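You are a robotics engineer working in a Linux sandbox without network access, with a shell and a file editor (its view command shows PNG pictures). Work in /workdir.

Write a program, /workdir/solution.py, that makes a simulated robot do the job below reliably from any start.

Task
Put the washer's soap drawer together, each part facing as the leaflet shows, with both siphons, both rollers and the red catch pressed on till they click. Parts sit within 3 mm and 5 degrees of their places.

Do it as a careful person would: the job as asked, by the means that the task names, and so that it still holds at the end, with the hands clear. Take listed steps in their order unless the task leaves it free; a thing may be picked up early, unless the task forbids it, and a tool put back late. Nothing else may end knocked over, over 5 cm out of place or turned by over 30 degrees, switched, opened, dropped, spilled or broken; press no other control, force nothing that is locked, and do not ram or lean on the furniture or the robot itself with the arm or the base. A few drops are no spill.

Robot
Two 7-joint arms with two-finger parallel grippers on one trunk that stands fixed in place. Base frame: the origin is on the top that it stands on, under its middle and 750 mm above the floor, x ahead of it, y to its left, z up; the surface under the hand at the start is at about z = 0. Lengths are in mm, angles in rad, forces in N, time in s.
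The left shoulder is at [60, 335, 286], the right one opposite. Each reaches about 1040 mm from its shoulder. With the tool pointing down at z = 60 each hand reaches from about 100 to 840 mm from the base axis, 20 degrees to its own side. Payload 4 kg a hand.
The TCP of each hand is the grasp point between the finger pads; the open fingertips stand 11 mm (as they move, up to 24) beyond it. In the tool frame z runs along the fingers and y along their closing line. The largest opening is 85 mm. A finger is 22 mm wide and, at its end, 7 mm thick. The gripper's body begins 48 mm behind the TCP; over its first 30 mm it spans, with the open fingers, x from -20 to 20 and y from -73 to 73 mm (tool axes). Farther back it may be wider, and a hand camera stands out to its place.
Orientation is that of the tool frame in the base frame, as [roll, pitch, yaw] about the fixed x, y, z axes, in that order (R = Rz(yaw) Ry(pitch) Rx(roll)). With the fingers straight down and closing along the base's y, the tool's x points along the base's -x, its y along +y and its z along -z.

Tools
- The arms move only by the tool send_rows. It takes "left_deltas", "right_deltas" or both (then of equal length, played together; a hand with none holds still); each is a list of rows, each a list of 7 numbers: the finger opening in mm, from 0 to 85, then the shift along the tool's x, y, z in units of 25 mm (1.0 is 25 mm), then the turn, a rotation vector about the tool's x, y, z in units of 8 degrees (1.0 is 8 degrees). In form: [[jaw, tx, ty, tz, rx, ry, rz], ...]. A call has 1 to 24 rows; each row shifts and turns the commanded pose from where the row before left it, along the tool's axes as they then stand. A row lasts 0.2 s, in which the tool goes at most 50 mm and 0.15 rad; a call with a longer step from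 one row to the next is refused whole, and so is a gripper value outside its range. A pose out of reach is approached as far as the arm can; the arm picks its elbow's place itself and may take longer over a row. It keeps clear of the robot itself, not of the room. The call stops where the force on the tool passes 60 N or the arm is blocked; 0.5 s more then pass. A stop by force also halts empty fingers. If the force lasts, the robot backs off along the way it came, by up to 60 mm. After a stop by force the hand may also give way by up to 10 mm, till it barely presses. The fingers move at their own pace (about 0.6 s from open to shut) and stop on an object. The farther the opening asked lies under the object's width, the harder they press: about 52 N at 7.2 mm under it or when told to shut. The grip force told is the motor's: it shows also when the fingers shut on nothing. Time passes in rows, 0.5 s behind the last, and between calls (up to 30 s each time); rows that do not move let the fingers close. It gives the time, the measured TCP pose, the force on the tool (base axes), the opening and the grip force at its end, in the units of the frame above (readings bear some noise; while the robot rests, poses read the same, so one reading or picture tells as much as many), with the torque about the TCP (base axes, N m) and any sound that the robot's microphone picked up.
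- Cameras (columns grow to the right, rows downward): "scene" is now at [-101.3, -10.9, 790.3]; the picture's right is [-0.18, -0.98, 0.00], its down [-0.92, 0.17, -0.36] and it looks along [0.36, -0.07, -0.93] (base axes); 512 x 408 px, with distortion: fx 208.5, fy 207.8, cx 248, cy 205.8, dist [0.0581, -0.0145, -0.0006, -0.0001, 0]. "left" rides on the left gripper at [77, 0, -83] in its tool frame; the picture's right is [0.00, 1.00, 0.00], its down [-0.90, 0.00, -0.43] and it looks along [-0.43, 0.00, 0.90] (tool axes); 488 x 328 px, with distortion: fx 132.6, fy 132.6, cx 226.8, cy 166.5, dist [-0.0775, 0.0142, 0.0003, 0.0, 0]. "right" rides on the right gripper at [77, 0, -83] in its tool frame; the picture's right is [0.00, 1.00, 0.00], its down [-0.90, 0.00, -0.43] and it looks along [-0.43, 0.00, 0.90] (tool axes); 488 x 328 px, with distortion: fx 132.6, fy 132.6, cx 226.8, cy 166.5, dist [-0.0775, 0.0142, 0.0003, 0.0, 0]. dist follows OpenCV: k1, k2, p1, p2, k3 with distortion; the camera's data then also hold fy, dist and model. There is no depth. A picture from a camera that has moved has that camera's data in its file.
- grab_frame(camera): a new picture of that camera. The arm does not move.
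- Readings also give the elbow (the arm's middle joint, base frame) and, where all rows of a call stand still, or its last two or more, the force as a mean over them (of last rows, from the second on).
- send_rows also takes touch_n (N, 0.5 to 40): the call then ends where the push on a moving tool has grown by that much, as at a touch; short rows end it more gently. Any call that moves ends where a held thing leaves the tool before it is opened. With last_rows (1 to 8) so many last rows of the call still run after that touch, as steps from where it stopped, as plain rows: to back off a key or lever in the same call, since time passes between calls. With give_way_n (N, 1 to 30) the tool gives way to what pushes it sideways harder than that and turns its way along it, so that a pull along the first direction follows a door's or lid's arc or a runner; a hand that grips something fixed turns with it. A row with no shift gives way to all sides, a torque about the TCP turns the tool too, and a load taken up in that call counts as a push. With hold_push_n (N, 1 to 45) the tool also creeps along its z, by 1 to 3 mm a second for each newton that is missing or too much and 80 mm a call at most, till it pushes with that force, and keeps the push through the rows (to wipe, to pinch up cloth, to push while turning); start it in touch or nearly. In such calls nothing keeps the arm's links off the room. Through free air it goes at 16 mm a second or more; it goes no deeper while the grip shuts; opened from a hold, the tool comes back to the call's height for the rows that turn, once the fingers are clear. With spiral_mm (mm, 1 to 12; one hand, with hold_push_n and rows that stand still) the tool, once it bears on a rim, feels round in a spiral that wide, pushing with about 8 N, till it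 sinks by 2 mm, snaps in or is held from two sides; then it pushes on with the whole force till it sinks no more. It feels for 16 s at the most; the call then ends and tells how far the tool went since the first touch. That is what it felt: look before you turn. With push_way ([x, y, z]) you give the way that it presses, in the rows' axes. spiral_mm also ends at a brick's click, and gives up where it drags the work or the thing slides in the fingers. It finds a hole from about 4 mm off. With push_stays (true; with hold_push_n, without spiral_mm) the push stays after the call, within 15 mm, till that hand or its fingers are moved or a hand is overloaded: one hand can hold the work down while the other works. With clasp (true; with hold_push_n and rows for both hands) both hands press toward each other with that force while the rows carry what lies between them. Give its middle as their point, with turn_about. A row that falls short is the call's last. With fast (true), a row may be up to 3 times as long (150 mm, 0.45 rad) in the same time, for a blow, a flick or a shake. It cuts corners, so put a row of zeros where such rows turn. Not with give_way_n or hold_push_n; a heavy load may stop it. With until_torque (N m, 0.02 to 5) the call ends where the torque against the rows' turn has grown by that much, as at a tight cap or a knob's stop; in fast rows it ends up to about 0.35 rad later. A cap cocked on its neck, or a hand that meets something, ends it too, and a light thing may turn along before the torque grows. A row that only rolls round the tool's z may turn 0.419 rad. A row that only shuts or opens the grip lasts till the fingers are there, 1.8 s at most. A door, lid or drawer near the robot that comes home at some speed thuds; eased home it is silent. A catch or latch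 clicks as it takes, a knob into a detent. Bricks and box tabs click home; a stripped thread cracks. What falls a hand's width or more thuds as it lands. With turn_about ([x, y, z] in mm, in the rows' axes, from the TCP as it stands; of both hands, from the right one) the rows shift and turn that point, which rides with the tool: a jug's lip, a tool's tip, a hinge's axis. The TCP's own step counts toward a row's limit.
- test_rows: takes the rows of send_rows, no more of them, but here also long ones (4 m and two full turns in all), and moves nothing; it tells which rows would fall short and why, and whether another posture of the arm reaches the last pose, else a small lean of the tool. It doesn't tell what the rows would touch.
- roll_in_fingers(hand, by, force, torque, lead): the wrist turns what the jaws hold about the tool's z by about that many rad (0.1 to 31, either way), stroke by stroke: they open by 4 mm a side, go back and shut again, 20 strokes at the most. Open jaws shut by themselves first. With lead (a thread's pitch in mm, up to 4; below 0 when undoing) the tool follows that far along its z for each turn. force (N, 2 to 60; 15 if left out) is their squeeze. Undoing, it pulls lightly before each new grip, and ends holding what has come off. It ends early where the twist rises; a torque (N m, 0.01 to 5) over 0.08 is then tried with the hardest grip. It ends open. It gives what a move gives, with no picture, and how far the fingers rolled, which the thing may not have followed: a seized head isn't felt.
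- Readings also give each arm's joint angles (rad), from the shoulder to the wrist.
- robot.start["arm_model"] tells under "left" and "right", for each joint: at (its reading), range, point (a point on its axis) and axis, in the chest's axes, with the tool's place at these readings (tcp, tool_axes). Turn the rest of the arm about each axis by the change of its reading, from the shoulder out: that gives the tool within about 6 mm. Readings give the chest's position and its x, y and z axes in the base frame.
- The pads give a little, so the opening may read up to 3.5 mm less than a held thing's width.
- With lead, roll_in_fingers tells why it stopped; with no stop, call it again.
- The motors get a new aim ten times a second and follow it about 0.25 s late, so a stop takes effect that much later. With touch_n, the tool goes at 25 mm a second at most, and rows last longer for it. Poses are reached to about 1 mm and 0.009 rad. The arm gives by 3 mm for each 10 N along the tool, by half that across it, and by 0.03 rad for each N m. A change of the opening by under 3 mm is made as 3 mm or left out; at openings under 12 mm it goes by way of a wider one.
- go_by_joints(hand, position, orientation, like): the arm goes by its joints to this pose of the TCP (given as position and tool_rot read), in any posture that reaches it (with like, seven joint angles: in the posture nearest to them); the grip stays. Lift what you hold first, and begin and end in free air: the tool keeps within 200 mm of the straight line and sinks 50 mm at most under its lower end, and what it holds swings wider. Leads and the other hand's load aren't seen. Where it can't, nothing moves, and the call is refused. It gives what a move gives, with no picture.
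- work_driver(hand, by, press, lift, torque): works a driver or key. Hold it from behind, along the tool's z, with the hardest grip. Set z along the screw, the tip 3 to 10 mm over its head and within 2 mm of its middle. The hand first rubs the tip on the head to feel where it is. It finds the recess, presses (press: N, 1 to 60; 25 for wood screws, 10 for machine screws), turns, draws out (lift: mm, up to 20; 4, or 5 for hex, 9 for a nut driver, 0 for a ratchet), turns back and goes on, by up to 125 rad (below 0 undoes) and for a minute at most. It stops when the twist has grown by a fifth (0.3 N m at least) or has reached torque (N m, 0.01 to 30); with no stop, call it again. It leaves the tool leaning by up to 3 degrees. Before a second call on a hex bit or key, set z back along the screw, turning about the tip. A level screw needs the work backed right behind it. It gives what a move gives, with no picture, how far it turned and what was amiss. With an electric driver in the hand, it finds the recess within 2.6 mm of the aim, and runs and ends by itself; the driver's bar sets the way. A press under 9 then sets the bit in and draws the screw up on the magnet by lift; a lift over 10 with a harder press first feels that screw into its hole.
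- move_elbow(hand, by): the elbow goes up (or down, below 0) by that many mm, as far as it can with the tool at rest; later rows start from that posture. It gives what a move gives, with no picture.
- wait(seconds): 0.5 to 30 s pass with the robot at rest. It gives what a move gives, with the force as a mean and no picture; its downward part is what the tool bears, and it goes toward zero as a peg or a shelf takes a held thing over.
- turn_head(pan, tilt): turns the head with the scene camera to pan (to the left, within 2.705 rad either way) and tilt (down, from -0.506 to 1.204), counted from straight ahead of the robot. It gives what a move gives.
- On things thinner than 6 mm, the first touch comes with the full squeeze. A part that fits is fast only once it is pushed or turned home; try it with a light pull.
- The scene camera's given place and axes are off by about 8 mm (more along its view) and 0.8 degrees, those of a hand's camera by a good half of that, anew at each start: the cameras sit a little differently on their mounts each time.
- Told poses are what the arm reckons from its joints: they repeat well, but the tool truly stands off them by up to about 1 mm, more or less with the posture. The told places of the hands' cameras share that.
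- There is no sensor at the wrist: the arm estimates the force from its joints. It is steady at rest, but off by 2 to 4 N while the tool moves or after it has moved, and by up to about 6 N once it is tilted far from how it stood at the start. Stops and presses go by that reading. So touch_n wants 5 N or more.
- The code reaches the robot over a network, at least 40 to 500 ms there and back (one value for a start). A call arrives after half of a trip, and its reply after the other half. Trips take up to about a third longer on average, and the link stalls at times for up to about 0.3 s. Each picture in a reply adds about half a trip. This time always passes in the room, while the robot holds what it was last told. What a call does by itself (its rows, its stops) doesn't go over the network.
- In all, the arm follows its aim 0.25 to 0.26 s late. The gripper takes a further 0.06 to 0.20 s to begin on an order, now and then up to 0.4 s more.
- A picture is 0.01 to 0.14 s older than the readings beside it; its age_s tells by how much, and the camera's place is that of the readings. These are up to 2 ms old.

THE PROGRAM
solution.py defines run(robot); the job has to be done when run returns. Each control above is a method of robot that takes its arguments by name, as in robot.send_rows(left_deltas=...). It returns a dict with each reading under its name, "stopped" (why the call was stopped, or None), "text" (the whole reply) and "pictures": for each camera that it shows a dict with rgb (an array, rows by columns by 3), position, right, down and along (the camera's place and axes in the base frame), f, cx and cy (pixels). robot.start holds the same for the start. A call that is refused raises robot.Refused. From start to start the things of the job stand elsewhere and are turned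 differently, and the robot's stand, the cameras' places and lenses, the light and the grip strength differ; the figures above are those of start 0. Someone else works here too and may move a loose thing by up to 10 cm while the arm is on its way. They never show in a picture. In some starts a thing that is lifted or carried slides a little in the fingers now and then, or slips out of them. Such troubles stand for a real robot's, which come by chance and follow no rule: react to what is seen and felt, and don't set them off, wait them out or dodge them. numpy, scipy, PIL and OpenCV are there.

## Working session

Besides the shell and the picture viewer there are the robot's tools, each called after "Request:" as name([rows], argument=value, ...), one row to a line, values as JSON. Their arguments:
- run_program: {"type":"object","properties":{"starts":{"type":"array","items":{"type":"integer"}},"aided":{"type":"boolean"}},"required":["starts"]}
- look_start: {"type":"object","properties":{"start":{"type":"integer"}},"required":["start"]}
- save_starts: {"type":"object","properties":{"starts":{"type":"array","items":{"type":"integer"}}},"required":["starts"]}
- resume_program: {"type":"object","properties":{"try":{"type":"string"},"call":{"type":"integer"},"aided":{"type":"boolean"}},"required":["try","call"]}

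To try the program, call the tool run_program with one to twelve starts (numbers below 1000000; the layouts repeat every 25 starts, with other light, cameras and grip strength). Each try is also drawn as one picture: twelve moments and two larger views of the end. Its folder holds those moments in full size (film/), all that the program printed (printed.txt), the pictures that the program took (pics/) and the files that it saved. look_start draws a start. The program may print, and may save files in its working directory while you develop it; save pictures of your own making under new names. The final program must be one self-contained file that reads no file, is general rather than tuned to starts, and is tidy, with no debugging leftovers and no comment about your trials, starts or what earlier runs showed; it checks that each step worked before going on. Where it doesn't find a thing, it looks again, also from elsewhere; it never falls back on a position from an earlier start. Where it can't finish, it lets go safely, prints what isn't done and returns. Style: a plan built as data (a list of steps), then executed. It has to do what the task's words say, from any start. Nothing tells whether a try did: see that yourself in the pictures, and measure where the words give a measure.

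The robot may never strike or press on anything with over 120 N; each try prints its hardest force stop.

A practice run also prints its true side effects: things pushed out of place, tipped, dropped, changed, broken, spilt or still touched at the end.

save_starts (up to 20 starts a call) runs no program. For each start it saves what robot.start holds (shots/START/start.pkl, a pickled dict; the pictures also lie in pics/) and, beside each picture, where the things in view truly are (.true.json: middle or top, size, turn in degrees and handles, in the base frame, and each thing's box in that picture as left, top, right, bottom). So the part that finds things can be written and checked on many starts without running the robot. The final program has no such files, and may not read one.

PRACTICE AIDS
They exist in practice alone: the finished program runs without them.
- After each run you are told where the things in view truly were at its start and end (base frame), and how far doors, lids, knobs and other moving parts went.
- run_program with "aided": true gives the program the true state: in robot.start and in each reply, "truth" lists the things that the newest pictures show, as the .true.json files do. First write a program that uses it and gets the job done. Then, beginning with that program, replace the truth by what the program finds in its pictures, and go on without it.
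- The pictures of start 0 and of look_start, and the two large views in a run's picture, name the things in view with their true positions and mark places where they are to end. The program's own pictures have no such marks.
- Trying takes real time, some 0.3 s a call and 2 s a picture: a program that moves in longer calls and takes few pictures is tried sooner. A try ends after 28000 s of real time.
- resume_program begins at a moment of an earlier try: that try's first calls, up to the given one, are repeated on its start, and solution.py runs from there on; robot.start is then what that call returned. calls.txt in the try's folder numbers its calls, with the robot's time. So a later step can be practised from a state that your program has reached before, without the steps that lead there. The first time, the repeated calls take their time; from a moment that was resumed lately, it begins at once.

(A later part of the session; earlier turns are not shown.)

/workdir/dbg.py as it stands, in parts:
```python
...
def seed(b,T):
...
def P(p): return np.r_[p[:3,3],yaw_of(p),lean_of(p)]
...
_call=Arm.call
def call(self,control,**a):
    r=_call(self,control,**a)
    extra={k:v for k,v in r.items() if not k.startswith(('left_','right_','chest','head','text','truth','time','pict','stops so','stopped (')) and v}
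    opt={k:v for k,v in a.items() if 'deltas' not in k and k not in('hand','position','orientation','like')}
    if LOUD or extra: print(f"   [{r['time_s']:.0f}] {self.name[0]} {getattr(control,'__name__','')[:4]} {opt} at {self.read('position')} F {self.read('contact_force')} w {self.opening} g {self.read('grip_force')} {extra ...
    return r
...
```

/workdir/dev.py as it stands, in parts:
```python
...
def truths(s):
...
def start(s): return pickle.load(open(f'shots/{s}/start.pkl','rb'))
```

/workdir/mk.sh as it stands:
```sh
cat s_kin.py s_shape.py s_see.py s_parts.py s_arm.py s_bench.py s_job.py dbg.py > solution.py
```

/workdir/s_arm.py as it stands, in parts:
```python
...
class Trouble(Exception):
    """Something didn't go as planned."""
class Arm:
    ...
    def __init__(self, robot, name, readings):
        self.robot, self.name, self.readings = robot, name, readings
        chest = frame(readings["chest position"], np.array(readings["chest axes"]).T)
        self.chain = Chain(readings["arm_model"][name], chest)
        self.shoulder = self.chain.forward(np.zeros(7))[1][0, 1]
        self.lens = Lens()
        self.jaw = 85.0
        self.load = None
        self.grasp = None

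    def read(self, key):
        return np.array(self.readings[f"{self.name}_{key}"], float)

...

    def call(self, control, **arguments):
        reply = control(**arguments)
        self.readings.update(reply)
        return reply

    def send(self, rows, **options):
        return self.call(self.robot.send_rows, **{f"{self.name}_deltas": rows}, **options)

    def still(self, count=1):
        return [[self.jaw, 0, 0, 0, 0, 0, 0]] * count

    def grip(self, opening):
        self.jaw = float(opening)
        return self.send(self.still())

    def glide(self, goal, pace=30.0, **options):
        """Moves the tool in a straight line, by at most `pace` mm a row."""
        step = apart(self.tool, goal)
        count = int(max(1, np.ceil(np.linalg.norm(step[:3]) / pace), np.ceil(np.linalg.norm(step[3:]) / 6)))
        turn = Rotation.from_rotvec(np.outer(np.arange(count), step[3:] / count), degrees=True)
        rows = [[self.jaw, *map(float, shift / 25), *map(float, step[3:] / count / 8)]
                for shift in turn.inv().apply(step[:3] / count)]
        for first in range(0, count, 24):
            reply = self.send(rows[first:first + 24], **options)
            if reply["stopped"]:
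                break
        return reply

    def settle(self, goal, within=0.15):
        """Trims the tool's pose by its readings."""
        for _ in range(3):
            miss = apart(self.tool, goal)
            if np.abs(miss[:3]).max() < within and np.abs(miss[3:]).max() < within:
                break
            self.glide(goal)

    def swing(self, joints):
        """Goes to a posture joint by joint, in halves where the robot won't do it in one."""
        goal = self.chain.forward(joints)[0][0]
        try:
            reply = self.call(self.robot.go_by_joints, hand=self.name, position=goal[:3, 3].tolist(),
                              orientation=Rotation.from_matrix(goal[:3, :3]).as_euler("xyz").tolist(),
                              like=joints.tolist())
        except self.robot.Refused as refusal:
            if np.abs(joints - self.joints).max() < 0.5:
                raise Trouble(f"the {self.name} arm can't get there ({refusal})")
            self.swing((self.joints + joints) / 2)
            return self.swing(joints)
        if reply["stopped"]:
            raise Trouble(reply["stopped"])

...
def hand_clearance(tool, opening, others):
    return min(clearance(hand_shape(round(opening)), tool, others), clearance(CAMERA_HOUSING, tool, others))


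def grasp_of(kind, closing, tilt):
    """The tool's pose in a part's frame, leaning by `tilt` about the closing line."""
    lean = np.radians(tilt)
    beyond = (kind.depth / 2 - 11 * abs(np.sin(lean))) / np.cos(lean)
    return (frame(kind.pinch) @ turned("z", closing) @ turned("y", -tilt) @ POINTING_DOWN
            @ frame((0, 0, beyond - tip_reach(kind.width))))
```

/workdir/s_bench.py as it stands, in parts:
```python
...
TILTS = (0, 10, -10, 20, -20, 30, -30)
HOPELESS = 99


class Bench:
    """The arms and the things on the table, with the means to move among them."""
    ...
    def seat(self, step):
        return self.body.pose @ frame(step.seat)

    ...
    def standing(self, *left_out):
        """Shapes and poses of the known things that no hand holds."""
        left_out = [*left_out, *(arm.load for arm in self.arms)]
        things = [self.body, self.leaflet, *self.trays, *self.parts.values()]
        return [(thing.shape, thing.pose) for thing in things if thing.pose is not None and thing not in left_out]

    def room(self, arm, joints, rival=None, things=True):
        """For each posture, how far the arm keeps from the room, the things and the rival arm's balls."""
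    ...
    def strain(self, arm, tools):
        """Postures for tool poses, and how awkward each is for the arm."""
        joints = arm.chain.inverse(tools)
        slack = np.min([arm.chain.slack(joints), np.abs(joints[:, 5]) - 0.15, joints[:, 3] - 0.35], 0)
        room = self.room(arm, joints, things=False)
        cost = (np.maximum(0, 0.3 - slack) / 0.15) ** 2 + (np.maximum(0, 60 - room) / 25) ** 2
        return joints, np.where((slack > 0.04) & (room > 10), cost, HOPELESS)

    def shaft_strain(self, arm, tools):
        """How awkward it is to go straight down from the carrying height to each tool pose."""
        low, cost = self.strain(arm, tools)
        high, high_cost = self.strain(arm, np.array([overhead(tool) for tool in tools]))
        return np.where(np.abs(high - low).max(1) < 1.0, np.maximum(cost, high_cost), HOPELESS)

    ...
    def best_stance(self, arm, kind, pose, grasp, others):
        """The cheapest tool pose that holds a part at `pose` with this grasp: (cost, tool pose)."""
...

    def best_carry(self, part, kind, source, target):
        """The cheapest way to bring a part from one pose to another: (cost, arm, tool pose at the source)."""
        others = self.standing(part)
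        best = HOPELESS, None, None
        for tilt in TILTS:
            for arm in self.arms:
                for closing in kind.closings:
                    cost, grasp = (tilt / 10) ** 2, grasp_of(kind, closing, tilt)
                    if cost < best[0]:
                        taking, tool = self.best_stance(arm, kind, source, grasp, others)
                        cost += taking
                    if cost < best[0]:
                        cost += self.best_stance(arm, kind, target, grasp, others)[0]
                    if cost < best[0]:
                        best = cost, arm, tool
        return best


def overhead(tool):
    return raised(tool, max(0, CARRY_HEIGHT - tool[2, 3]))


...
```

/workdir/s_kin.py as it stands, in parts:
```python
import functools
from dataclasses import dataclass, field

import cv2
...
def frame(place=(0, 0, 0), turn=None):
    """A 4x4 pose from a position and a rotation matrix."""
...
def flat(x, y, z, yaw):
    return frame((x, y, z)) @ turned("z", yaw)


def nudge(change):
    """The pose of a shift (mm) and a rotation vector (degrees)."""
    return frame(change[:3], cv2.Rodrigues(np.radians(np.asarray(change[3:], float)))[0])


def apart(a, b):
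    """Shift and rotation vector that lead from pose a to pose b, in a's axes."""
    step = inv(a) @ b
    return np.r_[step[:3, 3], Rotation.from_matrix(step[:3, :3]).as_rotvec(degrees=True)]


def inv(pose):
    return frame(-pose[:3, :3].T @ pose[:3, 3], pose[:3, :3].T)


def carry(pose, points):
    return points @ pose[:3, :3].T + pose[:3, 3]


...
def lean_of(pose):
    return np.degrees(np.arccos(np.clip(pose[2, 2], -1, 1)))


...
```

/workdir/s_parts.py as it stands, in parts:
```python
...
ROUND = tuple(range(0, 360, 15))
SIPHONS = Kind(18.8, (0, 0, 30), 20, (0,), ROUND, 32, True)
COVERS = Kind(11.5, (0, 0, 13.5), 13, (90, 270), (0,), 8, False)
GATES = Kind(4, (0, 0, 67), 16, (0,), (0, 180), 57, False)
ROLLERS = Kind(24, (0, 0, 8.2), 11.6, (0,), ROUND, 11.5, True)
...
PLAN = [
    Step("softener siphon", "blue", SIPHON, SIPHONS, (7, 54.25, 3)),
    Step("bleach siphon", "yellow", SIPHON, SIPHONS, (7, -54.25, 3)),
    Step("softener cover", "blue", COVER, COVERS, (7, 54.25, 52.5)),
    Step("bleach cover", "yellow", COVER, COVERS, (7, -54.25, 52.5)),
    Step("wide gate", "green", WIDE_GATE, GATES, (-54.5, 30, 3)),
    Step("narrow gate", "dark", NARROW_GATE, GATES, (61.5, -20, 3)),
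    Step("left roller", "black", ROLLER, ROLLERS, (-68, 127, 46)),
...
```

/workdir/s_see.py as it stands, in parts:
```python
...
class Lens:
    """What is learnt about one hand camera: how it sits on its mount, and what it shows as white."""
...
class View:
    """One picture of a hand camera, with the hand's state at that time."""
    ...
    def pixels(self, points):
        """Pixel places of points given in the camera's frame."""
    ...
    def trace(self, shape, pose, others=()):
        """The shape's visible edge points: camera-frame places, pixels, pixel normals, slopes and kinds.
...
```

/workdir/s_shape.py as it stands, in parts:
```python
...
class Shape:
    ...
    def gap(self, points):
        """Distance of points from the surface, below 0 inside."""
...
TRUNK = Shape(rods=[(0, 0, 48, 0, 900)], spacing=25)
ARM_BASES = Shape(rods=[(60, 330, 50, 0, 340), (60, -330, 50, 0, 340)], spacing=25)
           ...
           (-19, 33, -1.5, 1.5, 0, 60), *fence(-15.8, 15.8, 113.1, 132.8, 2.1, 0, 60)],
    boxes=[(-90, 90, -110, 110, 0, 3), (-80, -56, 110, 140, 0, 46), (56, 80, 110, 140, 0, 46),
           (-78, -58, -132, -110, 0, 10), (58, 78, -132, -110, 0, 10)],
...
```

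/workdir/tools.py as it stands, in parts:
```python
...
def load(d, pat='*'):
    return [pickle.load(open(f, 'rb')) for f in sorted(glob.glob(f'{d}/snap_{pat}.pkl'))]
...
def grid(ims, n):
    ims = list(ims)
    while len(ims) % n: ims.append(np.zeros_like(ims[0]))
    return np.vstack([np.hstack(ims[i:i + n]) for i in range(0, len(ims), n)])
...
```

```bash
cd /workdir
python - <<'E'
s=open('s_parts.py').read()
s=s.replace("(7, 54.25, 3))","(7, 54.25, 8))").replace("(7, -54.25, 3))","(7, -54.25, 8))").replace("52.5))","52))").replace("(-54.5, 30, 3)","(-54.5, 30, 4)").replace("(61.5, -20, 3)","(61.5, -20, 4)")
s=s.replace("ROUND, 32, True","ROUND, 27, True").replace("(0, 180), 57, False","(0, 180), 56, False")
open('s_parts.py','w').write(s)
s=open('s_shape.py').read()
s=s.replace("boxes=[(-90, 90, -110, 110, 0, 3),","boxes=[(-90, 90, -110, 110, 0, 4),")
open('s_shape.py','w').write(s)
s=open('s_arm.py').read()
a=s.index("    def call(self"); b=s.index("    def swing(self")
s=s[:a]+'''    def call(self, control, **arguments):
        reply = control(**arguments)
        self.readings.update(reply)
        self.sounds += [line for line in reply["text"].splitlines() if line.startswith("heard")]
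        return reply

    def send(self, rows, **options):
        reply = self.call(self.robot.send_rows, **{f"{self.name}_deltas": rows}, **options)
        if reply["stopped"] or "hold_push_n" in options:
            self.aim = self.tool
        return reply

    def still(self, count=1):
        return [[self.jaw, 0, 0, 0, 0, 0, 0]] * count

    def grip(self, opening):
        self.jaw = float(opening)
        return self.send(self.still())

    def glide(self, goal, pace=30.0, **options):
        """Moves the tool in a straight line, by at most `pace` mm a row; tells whether it was stopped."""
        off = apart(self.aim, self.tool)
        step = apart(self.aim @ nudge(off * (0.5 if np.linalg.norm(off[:3]) < 3 else 1)), goal)
        count = int(max(1, np.ceil(np.linalg.norm(step[:3]) / pace), np.ceil(np.linalg.norm(step[3:]) / 6)))
        turn = Rotation.from_rotvec(np.outer(np.arange(count), step[3:] / count), degrees=True)
        rows = [[self.jaw, *map(float, shift / 25), *map(float, step[3:] / count / 8)]
                for shift in turn.inv().apply(step[:3] / count)]
        self.aim = goal
        return any(self.send(rows[first:first + 24], **options)["stopped"] for first in range(0, count, 24))

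    def settle(self, goal, within=0.45):
        """Goes to a pose nearby, and trims it by the readings."""
        for _ in range(3):
            miss = apart(self.tool, goal)
            if np.abs(miss[:3]).max() < within and np.abs(miss[3:]).max() < 0.7 * within:
                break
            self.glide(goal)

    def bear_down(self, force, **options):
        """Pushes straight down with that force for a moment."""
        self.send(self.still(8), hold_push_n=float(force), push_way=(-self.tool[2, :3]).tolist(), **options)

'''+s[b:]
s=s.replace("""        self.jaw = 85.0
""","""        self.aim, self.jaw = self.tool, 85.0
        self.sounds = []
""").replace("""        if reply["stopped"]:
            raise Trouble(reply["stopped"])
""","""        self.aim = self.tool
        if reply["stopped"]:
            raise Trouble(reply["stopped"])
""")
open('s_arm.py','w').write(s)

s=open('s_bench.py').read()
a=s.index("    def best_carry(self"); b=s.index("def overhead(")
s=s[:a]+'''    def stances(self, part, kind, pose):
        """For each arm and grasp that suits the part at this pose: (cost, tool pose)."""
        others, found = self.standing(part), {}
        for arm, closing, tilt in itertools.product(self.arms, kind.closings, TILTS):
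            cost, tool = self.best_stance(arm, kind, pose, grasp_of(kind, closing, tilt), others)
            if cost < HOPELESS:
                found[arm, closing, tilt] = cost + (tilt / 14) ** 2, tool
        return found

    def free_spots(self, part):
        """Upright poses on the bare table, between the robot and the things, where the part has room."""
        corners = [carry(pose, shape.points) for shape, pose in self.standing(part)]
        corners = np.concatenate([*corners, ARM_BASES.points])
        hull = cv2.convexHull(corners[corners[:, 2] < 10, :2].astype(np.float32))
        outline = part.shape.points[::max(1, len(part.shape.points) // 40)]
        spots = np.array([flat(x, y, 0, yaw) for x in range(100, 600, 35) for y in range(-600, 600, 35)
                          for yaw in range(0, 360, 30) if cv2.pointPolygonTest(hull, (x, y), True) > 40])
        for shape, pose in [*self.standing(part), (TRUNK, frame()), (ARM_BASES, frame())]:
            local = inv(pose) @ spots
            points = outline @ local[:, :3, :3].transpose(0, 2, 1) + local[:, None, :3, 3]
            beyond = np.maximum(shape.points.min(0) - points, points - shape.points.max(0))
            spots = spots[(shape.gap(points) if shape is ARM_BASES else beyond[..., :2].max(-1)).min(1) > 22]
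        return spots

    def best_carry(self, step):
        """How to take a part: the arm, its tool's pose, and where to set it down first (None: go straight on)."""
        part, kind = self.parts[step], step.kind
        taking, putting = self.stances(part, kind, part.pose), self.stances(part, kind, self.seat(step))
        ways = [(taking[key][0] + putting[key][0], key, None) for key in taking if key in putting]
        if min((way[0] for way in ways), default=HOPELESS) > DETOUR and taking and putting:
            ways += self.detours(part, kind, taking, putting)
        if not ways:
            raise Trouble(f"no hand can bring the {part.name} to its seat")
        _, key, spot = min(ways, key=lambda way: way[0])
        return key[0], taking[key][1], spot

    def detours(self, part, kind, taking, putting):
        """Ways that change the grasp on a free spot of the table: (cost, first grasp, spot)."""
        spots, others = self.free_spots(part), self.standing(part)
        legs = []
        for stances in (taking, putting):
            keys = sorted(stances, key=lambda key: stances[key][0])[:4]
            costs = np.array([stances[key][0] + self.shaft_strain(key[0], spots @ grasp_of(kind, *key[1:]))
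                              for key in keys])
            legs.append((costs.min(0), [keys[k] for k in costs.argmin(0)]))
        totals = legs[0][0] + legs[1][0]
        for k in np.argsort(totals)[:60]:
            tools = [spots[k] @ grasp_of(kind, *keys[k][1:]) for _, keys in legs]
            if totals[k] < HOPELESS and all(hand_clearance(tool, kind.width + 14, others) > 1.5 for tool in tools):
                return [(DETOUR + totals[k], legs[0][1][k], spots[k])]
        return []


'''+s[b:]
s=s.replace("HOPELESS = 99\n","DETOUR, HOPELESS = 9, 99\n")
open('s_bench.py','w').write(s)
s=open('s_kin.py').read()
s=s.replace("import functools\n","import functools\nimport itertools\n")
open('s_kin.py','w').write(s)
E
cat > k2.py <<'E'
exec(''.join(open(f).read() for f in ('s_kin.py','s_shape.py','s_see.py','s_parts.py','s_arm.py','s_bench.py','dbg.py')))
import dev
class R: pass
for s in range(25):
    r=R(); r.start=dev.start(s); b=Bench(r); seed(b,dev.truths(s)); out=[]; t0=time.time()
    for st in PLAN:
        th=b.parts[st]
        if th.pose is None: out.append('--'); continue
        o=''
        for k in range(3):
            try: arm,tool,spot=b.best_carry(st)
            except Trouble: o+='XXXX'; break
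            o+=f'{arm.name[0]}{180-lean_of(tool):.0f}'
            if spot is None: break
            o+=f'>{P(spot)[[0,1,3]].astype(int)}>'; th.pose=spot
        out.append(o)
        th.pose=b.seat(st)
    print(s,' '.join(f'{o:4s}' for o in out),round(time.time()-t0,1))
E
python k2.py
```

```text
0 r0   r10  r0   r10  l0   l0   r10  r10  r0   r0   6.6
1 r10  r0   r0   r0   l0   l0   r10  l10  r0   r0   6.1
2 l0   r0   l0   l30>[240 240  89]>r0 l0   l0   r10  r20  r0   r0   6.6
3 r0   r0   l10  r0   l0   l0   r10  l10  r0   XXXX 6.0
4 r0   r10  r0   r10  l0   l0   r10  l10  r0   r10>[275  -5 180]>r10 6.7
5 r0   r0   r0   r0   r0   l0   r10  r10  r0   r0   6.0
6 r0   r10  r10  l0   l0   l0   r20  l10  r0   r10  6.1
7 r0   r0   r0   r0   l0   l0   r20  r10  r0   r0   6.3
8 r0   r10  l10  r0   r0   l0   l10  l0   r0   r10>[240  65   0]>r0 6.4
9 r0   r0   r0   r0   l0   l0   r10  r10  r0   r0   6.5
10 r0   r0   l10  r0   l0   l0   l20  r10  r0   XXXX 6.3
11 r0   r0   l0   l0   l0   l0   r10  l10  r0   r0   6.9
12 r10  r10  l10  r0   r0   l0   l10  l10  r0   XXXX 5.8
13 r0   --   r10  r0   r0   r0   r0   r0   r0   r10  5.8
14 r10  r0   r10  r0   l0   l0   l20  l10  r0>[310  65  29]>l0 r10  6.5
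15 r0   r10  r0   l0   l0   l0   r30  r10  r0   r10  6.2
16 r0   r0   r10  r0   l0   l0   l0   l10  r0   r0   6.4
17 l10  r0   r0   r0   l0   l0   l10  l10  r0   r0   6.0
18 r0   r10  r10  r0   l0   l0   l0   l0   r0   XXXX 6.3
19 r10  r10  r0   r0   r0   l0   r10  l10  r10  r10>[345 170 -59]>r10 6.8
20 r0   r10  l0   r0   l0   l0   r10  r10  r0   r0   6.6
21 l10  l10  l0   l0   l0   l0   r10  r0   r0   r0   6.5
22 r10  r0   r10  r0   l0   l0   l10  l20  r0   r0   5.4
23 l10  l10  l0   l10  l0   l0   l0   r0   l0   r0   6.4
24 r0   r10  r0   l0   l0   l0   l20  l10  r0   r0   5.5
```

```bash
cd /workdir && cat > k3.py <<'E'
exec(''.join(open(f).read() for f in ('s_kin.py','s_shape.py','s_see.py','s_parts.py','s_arm.py','s_bench.py','dbg.py')))
import dev
class R: pass
for s in (3,10,12,18):
    r=R(); r.start=dev.start(s); b=Bench(r); seed(b,dev.truths(s))
    for st in PLAN[:-1]: b.parts[st].pose=b.seat(st)
    st=PLAN[-1]; th=b.parts[st]
    for nm,pose in (('take',th.pose),('put',b.seat(st))):
        S=b.stances(th,st.kind,pose); print(s,nm,P(pose),{(k[0].name,*k[1:]):round(v[0],1) for k,v in S.items()})
        if not S:
          for arm in b.arms:
            for cl in (0,180):
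              for tilt in (0,10,-10,20,-20):
                t=pose@grasp_of(st.kind,cl,tilt); q,c=b.strain(arm,t); q2,c2=b.strain(arm,overhead(t))
                if not np.isnan(q).any(): print('   ',arm.name,cl,tilt,q[0],c,c2,b.room(arm,q,things=False),hand_clearance(t,25,b.standing(th)))
    print(len(b.free_spots(th)))
E
python k3.py
```

```text
3 take [ 321.08 -428.54    4.      5.      0.  ] {('right', 0, 0): np.float64(0.4), ('right', 0, 10): np.float64(3.2), ('right', 0, -10): np.float64(0.6), ('right', 0, -20): np.float64(2.9), ('right', 0, -30): np.float64(6.1), ('right', 180, 0): np.float64(0.4), ('right', 180, 10): np.float64(0.5), ('right', 180, -10): np.float64(3.2), ('right', 180, 20): np.float64(2.0), ('right', 180, 30): np.float64(4.6)}
3 put [ 432. -102.    1.   90.    0.] {}
    left 0 0 [ 0.83  0.87  0.    1.29 -0.    0.99  0.74] [99.] [0.] [8.13] 7.682197663879865
    left 0 10 [0.89 0.97 0.   1.08 0.12 1.23 0.63] [99.] [0.] [8.82] 7.9713430126298945
    left 0 -10 [ 0.76  0.79  0.    1.46 -0.18  0.77  0.93] [99.] [0.] [8.82] 7.971343012629885
    left 0 20 [0.94 1.1  0.   0.83 0.2  1.5  0.58] [99.] [0.] [8.61] 8.03045356575394
    left 0 -20 [ 0.68  0.75  0.    1.62 -0.49  0.6   1.27] [99.] [0.] [8.61] 8.030453565753945
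    left 180 0 [ 0.83  0.87  0.    1.29 -0.    0.99 -2.4 ] [99.] [0.] [8.13] 7.682197663879865
    left 180 10 [ 0.76  0.79  0.    1.46 -0.18  0.77 -2.21] [99.] [0.] [8.82] 7.9713430126298945
    left 180 -10 [ 0.89  0.97  0.    1.08  0.12  1.23 -2.51] [99.] [0.] [8.82] 7.971343012629885
    left 180 20 [ 0.68  0.75  0.    1.62 -0.49  0.6  -1.87] [99.] [0.] [8.61] 8.03045356575395
    left 180 -20 [ 0.94  1.1   0.    0.83  0.2   1.5  -2.56] [99.] [0.] [8.61] 8.030453565753945
    right 0 0 [ 0.52  0.64  0.    1.8  -0.    0.7  -2.09] [99.] [0.] [8.13] 7.682197663879865
    right 0 10 [ 0.41  0.6   0.    1.89 -0.29  0.6  -1.75] [99.] [0.] [8.82] 7.9713430126298945
    right 0 -10 [ 0.62  0.69  0.    1.69  0.19  0.87 -2.32] [99.] [0.] [8.82] 7.971343012629885
    right 0 20 [ 0.29  0.6   0.    1.97 -0.65  0.57 -1.3 ] [99.] [0.] [8.61] 8.03045356575394
    right 0 -20 [ 0.71  0.77  0.    1.57  0.3   1.05 -2.47] [99.] [0.] [8.61] 8.030453565753945
    right 180 0 [ 0.52  0.64  0.    1.8  -0.    0.7   1.05] [99.] [0.] [8.13] 7.682197663879865
    right 180 10 [0.62 0.69 0.   1.69 0.19 0.87 0.82] [99.] [0.] [8.82] 7.9713430126298945
    right 180 -10 [ 0.41  0.6   0.    1.89 -0.29  0.6   1.4 ] [99.] [0.] [8.82] 7.971343012629885
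    right 180 20 [0.71 0.77 0.   1.57 0.3  1.05 0.68] [99.] [0.] [8.61] 8.03045356575395
    right 180 -20 [ 0.29  0.6   0.    1.97 -0.65  0.57  1.84] [99.] [0.] [8.61] 8.030453565753945
105
10 take [ 315.36 -493.77    4.    -13.      0.  ] {('right', 0, 0): np.float64(0.0), ('right', 0, 10): np.float64(2.9), ('right', 0, -10): np.float64(1.1), ('right', 0, -20): np.float64(3.5), ('right', 0, -30): np.float64(6.6), ('right', 180, 0): np.float64(0.0), ('right', 180, 10): np.float64(0.5), ('right', 180, -10): np.float64(2.9), ('right', 180, 20): np.float64(2.0), ('right', 180, 30): np.float64(4.6)}
10 put [ 440.25 -166.2     1.     78.      0.  ] {}
    left 0 0 [0.89 1.   0.   1.   0.   1.15 0.89] [99.] [0.] [6.81] 7.682197663879824
    left 0 10 [0.96 1.11 0.   0.76 0.13 1.4  0.79] [99.] [0.39] [7.89] 7.971343012629885
    left 0 -10 [ 0.82  0.92  0.    1.18 -0.18  0.95  1.05] [99.] [0.] [6.45] 7.971343012629845
    left 0 20 [1.01 1.28 0.   0.4  0.24 1.71 0.77] [99.] [99.] [8.8] 8.03045356575394
    left 0 -20 [ 0.74  0.88  0.    1.33 -0.42  0.8   1.31] [99.] [0.] [5.07] 8.0304535657539
    left 180 0 [ 0.89  1.    0.    1.    0.    1.15 -2.26] [99.] [0.] [6.81] 7.682197663879824
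    left 180 10 [ 0.82  0.92  0.    1.18 -0.18  0.95 -2.09] [99.] [0.] [6.45] 7.9713430126298555
    left 180 -10 [ 0.96  1.11  0.    0.76  0.13  1.39 -2.35] [99.] [0.38] [7.89] 7.971343012629885
    left 180 20 [ 0.74  0.88  0.    1.33 -0.42  0.8  -1.83] [99.] [0.] [5.07] 8.03045356575391
    left 180 -20 [ 1.01  1.28  0.    0.4   0.24  1.71 -2.37] [99.] [99.] [8.8] 8.030453565753934
    right 0 0 [ 0.38  0.6   0.    1.88 -0.    0.66 -2.16] [99.] [0.] [6.81] 7.682197663879824
    right 0 10 [ 0.26  0.57  0.    1.98 -0.31  0.54 -1.78] [99.] [0.] [7.89] 7.971343012629885
    right 0 -10 [ 0.48  0.66  0.    1.77  0.18  0.84 -2.39] [99.] [0.] [6.45] 7.971343012629845
    right 0 20 [ 0.13  0.56  0.    2.06 -0.72  0.51 -1.27] [99.] [0.] [8.8] 8.03045356575394
    right 0 -20 [ 0.56  0.74  0.    1.64  0.29  1.03 -2.53] [99.] [0.] [5.07] 8.0304535657539
    right 180 0 [ 0.38  0.6   0.    1.88 -0.    0.66  0.98] [99.] [0.] [6.81] 7.682197663879824
    right 180 10 [0.48 0.66 0.   1.77 0.18 0.84 0.75] [99.] [0.] [6.45] 7.9713430126298555
    right 180 -10 [ 0.26  0.57  0.    1.98 -0.31  0.54  1.36] [99.] [0.] [7.89] 7.971343012629885
    right 180 20 [0.56 0.74 0.   1.64 0.29 1.03 0.61] [99.] [0.] [5.07] 8.03045356575391
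    right 180 -20 [ 0.13  0.56  0.    2.06 -0.72  0.51  1.87] [99.] [0.] [8.8] 8.030453565753934
152
12 take [ 266.63 -408.51    4.      2.      0.  ] {('right', 0, -10): np.float64(1.2), ('right', 0, -20): np.float64(3.7), ('right', 0, -30): np.float64(7.1), ('right', 180, 10): np.float64(1.2), ('right', 180, 20): np.float64(2.0), ('right', 180, 30): np.float64(4.6)}
12 put [ 142.88  -46.27    1.   -106.      0.  ] {}
    left 0 0 [ 1.4   0.52  0.    2.06 -0.    0.56 -2.69] [99.] [99.] [-2.26] 7.682197663879886
    left 0 10 [ 1.32  0.46  0.    2.22 -0.28  0.32 -2.35] [99.] [99.] [-2.43] 7.971343012629904
    left 0 -10 [ 1.45  0.6   0.    1.89  0.09  0.81 -2.82] [99.] [99.] [-1.46] 7.971343012629914
    left 0 20 [ 1.22  0.44  0.    2.38 -1.4   0.2  -1.15] [99.] [99.] [-1.92] 8.030453565753968
    left 0 -20 [ 1.5   0.71  0.    1.72  0.14  1.05 -2.88] [99.] [99.] [-12.53] 8.030453565753978
    left 180 0 [ 1.4   0.52  0.    2.06 -0.    0.56  0.45] [99.] [99.] [-2.26] 7.682197663879886
    left 180 10 [1.45 0.6  0.   1.89 0.09 0.81 0.33] [99.] [99.] [-1.46] 7.971343012629909
    left 180 -10 [ 1.32  0.46  0.    2.22 -0.28  0.32  0.79] [99.] [99.] [-2.43] 7.971343012629904
    left 180 20 [1.5  0.71 0.   1.72 0.14 1.05 0.26] [99.] [99.] [-12.53] 8.030453565753978
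    left 180 -20 [ 1.22  0.44  0.    2.38 -1.4   0.2   1.99] [99.] [99.] [-1.92] 8.030453565753973
    right 0 0 [ 1.35  0.41  0.    2.31 -0.    0.42 -0.06] [99.] [99.] [-2.26] 7.682197663879886
    right 0 10 [ 1.34  0.5   0.    2.14 -0.01  0.68 -0.04] [99.] [99.] [-2.43] 7.971343012629904
    right 0 -10 [ 1.36  0.35  0.    2.48  0.09  0.13 -0.16] [99.] [99.] [-1.46] 7.971343012629914
    right 0 20 [ 1.33  0.6   0.    1.97 -0.02  0.92 -0.03] [99.] [99.] [-1.92] 8.030453565753968
    right 0 -20 [ 1.39  0.36  0.    2.66 -0.14 -0.23  0.05] [99.] [99.] [0.04] 8.030453565753978
    right 180 0 [ 1.35  0.41  0.    2.31 -0.    0.42  3.08] [99.] [99.] [-2.26] 7.682197663879886
    right 180 10 [1.36 0.35 0.   2.48 0.09 0.13 2.98] [99.] [99.] [-1.46] 7.971343012629909
    right 180 -10 [ 1.34  0.49  0.    2.14 -0.01  0.68  3.1 ] [99.] [99.] [-2.43] 7.971343012629904
    right 180 20 [ 1.39  0.36  0.    2.66 -0.14 -0.23 -3.09] [99.] [99.] [0.04] 8.030453565753978
    right 180 -20 [ 1.33  0.6   0.    1.97 -0.02  0.92  3.11] [99.] [99.] [-1.92] 8.030453565753973
75
18 take [ 272.92 -388.54    4.     -5.      0.  ] {('right', 0, -10): np.float64(2.9), ('right', 180, 10): np.float64(1.3), ('right', 180, 20): np.float64(2.0), ('right', 180, 30): np.float64(4.6)}
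18 put [ 120.17  -45.8     1.   -112.      0.  ] {}
    left 0 0 [ 1.45  0.51  0.    2.08  0.    0.55 -2.64] [99.] [99.] [-23.95] 7.682197663879865
    left 0 10 [ 1.37  0.45  0.    2.23 -0.31  0.32 -2.27] [99.] [99.] [-23.14] 7.9713430126298945
    left 0 -10 [ 1.52  0.59  0.    1.92  0.1   0.79 -2.78] [99.] [99.] [-23.84] 7.971343012629885
    left 0 20 [ 1.26  0.44  0.    2.38 -1.37  0.22 -1.12] [99.] [99.] [-21.35] 8.030453565753948
    left 0 -20 [ 1.57  0.7   0.    1.75  0.15  1.03 -2.85] [99.] [99.] [-34.53] 8.030453565753948
    left 180 0 [1.45 0.51 0.   2.08 0.   0.55 0.5 ] [99.] [99.] [-23.95] 7.682197663879865
    left 180 10 [1.52 0.59 0.   1.92 0.1  0.79 0.36] [99.] [99.] [-23.84] 7.9713430126298945
    left 180 -10 [ 1.37  0.45  0.    2.23 -0.31  0.32  0.87] [99.] [99.] [-23.14] 7.971343012629885
    left 180 20 [1.57 0.69 0.   1.75 0.15 1.03 0.29] [99.] [99.] [-34.55] 8.030453565753948
    left 180 -20 [ 1.26  0.44  0.    2.38 -1.37  0.22  2.03] [99.] [99.] [-21.35] 8.030453565753954
    right 0 0 [ 1.42  0.41  0.    2.32 -0.    0.42 -0.24] [99.] [99.] [-23.95] 7.682197663879865
    right 0 10 [ 1.39  0.49  0.    2.15 -0.06  0.67 -0.15] [99.] [99.] [-23.14] 7.9713430126298945
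    right 0 -10 [ 1.48  0.35  0.    2.48  0.34  0.15 -0.63] [99.] [99.] [-23.84] 7.971343012629885
    right 0 20 [ 1.36  0.6   0.    1.98 -0.07  0.91 -0.12] [99.] [99.] [-21.35] 8.030453565753948
    right 0 -20 [ 1.56  0.36  0.    2.65 -0.57 -0.23  0.21] [99.] [99.] [-22.75] 8.030453565753948
    right 180 0 [ 1.42  0.41  0.    2.32 -0.    0.42  2.9 ] [99.] [99.] [-23.95] 7.682197663879865
    right 180 10 [1.48 0.35 0.   2.48 0.34 0.15 2.52] [99.] [99.] [-23.84] 7.9713430126298945
    right 180 -10 [ 1.39  0.49  0.    2.15 -0.06  0.67  2.99] [99.] [99.] [-23.14] 7.971343012629885
    right 180 20 [ 1.56  0.36  0.    2.65 -0.57 -0.23 -2.94] [99.] [99.] [-22.75] 8.030453565753948
    right 180 -20 [ 1.36  0.6   0.    1.99 -0.07  0.91  3.03] [99.] [99.] [-21.35] 8.030453565753954
18
```

```bash
cd /workdir && cat > ov.py <<'E'
exec(''.join(open(f).read() for f in ('s_kin.py','s_shape.py','s_see.py','s_parts.py','s_arm.py','s_bench.py','dbg.py')))
import tools,glob
def snap(run,i,mount=None):
    d=pickle.load(open(f'runs/{run}/snap_{i:03d}.pkl','rb')); L=Lens(); L.mount=d['mount'] if mount is None else mount
    v=View(d['picture'],L,d['tool'],d['opening']); v.d=d; return v
def draw(v,items=(),s=2,crop=None,txt='',gain=1,raw=()):
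    im=cv2.resize(np.clip(v.rgb[:,:,::-1]*gain,0,255).astype(np.uint8),None,fx=s,fy=s,interpolation=cv2.INTER_CUBIC)
    pts=[v.trace(sh,p)[1] for sh,p in items]
    for sh,p in raw:
        c=carry(inv(v.pose)@p,sh.points); pts.append(v.pixels(c[c[:,2]>15]))
    for q in pts:
        for x,y in (q+.5)*s-.5: cv2.circle(im,(int(round(x)),int(round(y))),0 if s<3 else 1,(0,255,0),-1)
    if crop: im=im[crop[1]*s:crop[3]*s,crop[0]*s:crop[2]*s].copy()
    cv2.putText(im,txt,(5,20),0,.6,(0,255,255),2); return im
E
python - <<'E'
exec(open('/workdir/ov.py').read())
ims=[]
for i in (0,4,5,7,16,56):
    v=snap('010_start16',i,np.array([-0.36,3.3,-5.77,-0.17,-0.1,0.68]) if i<4 else np.array([-0.96,3.67,-3.77,-0.17,0.47,-0.34]))
    ims.append(draw(v,raw=[(TRUNK,frame()),(ARM_BASES,frame())],txt=str(i),gain=1.4))
cv2.imwrite('v/a.png',tools.grid(ims,2))
E
```

```text
(no output)
```

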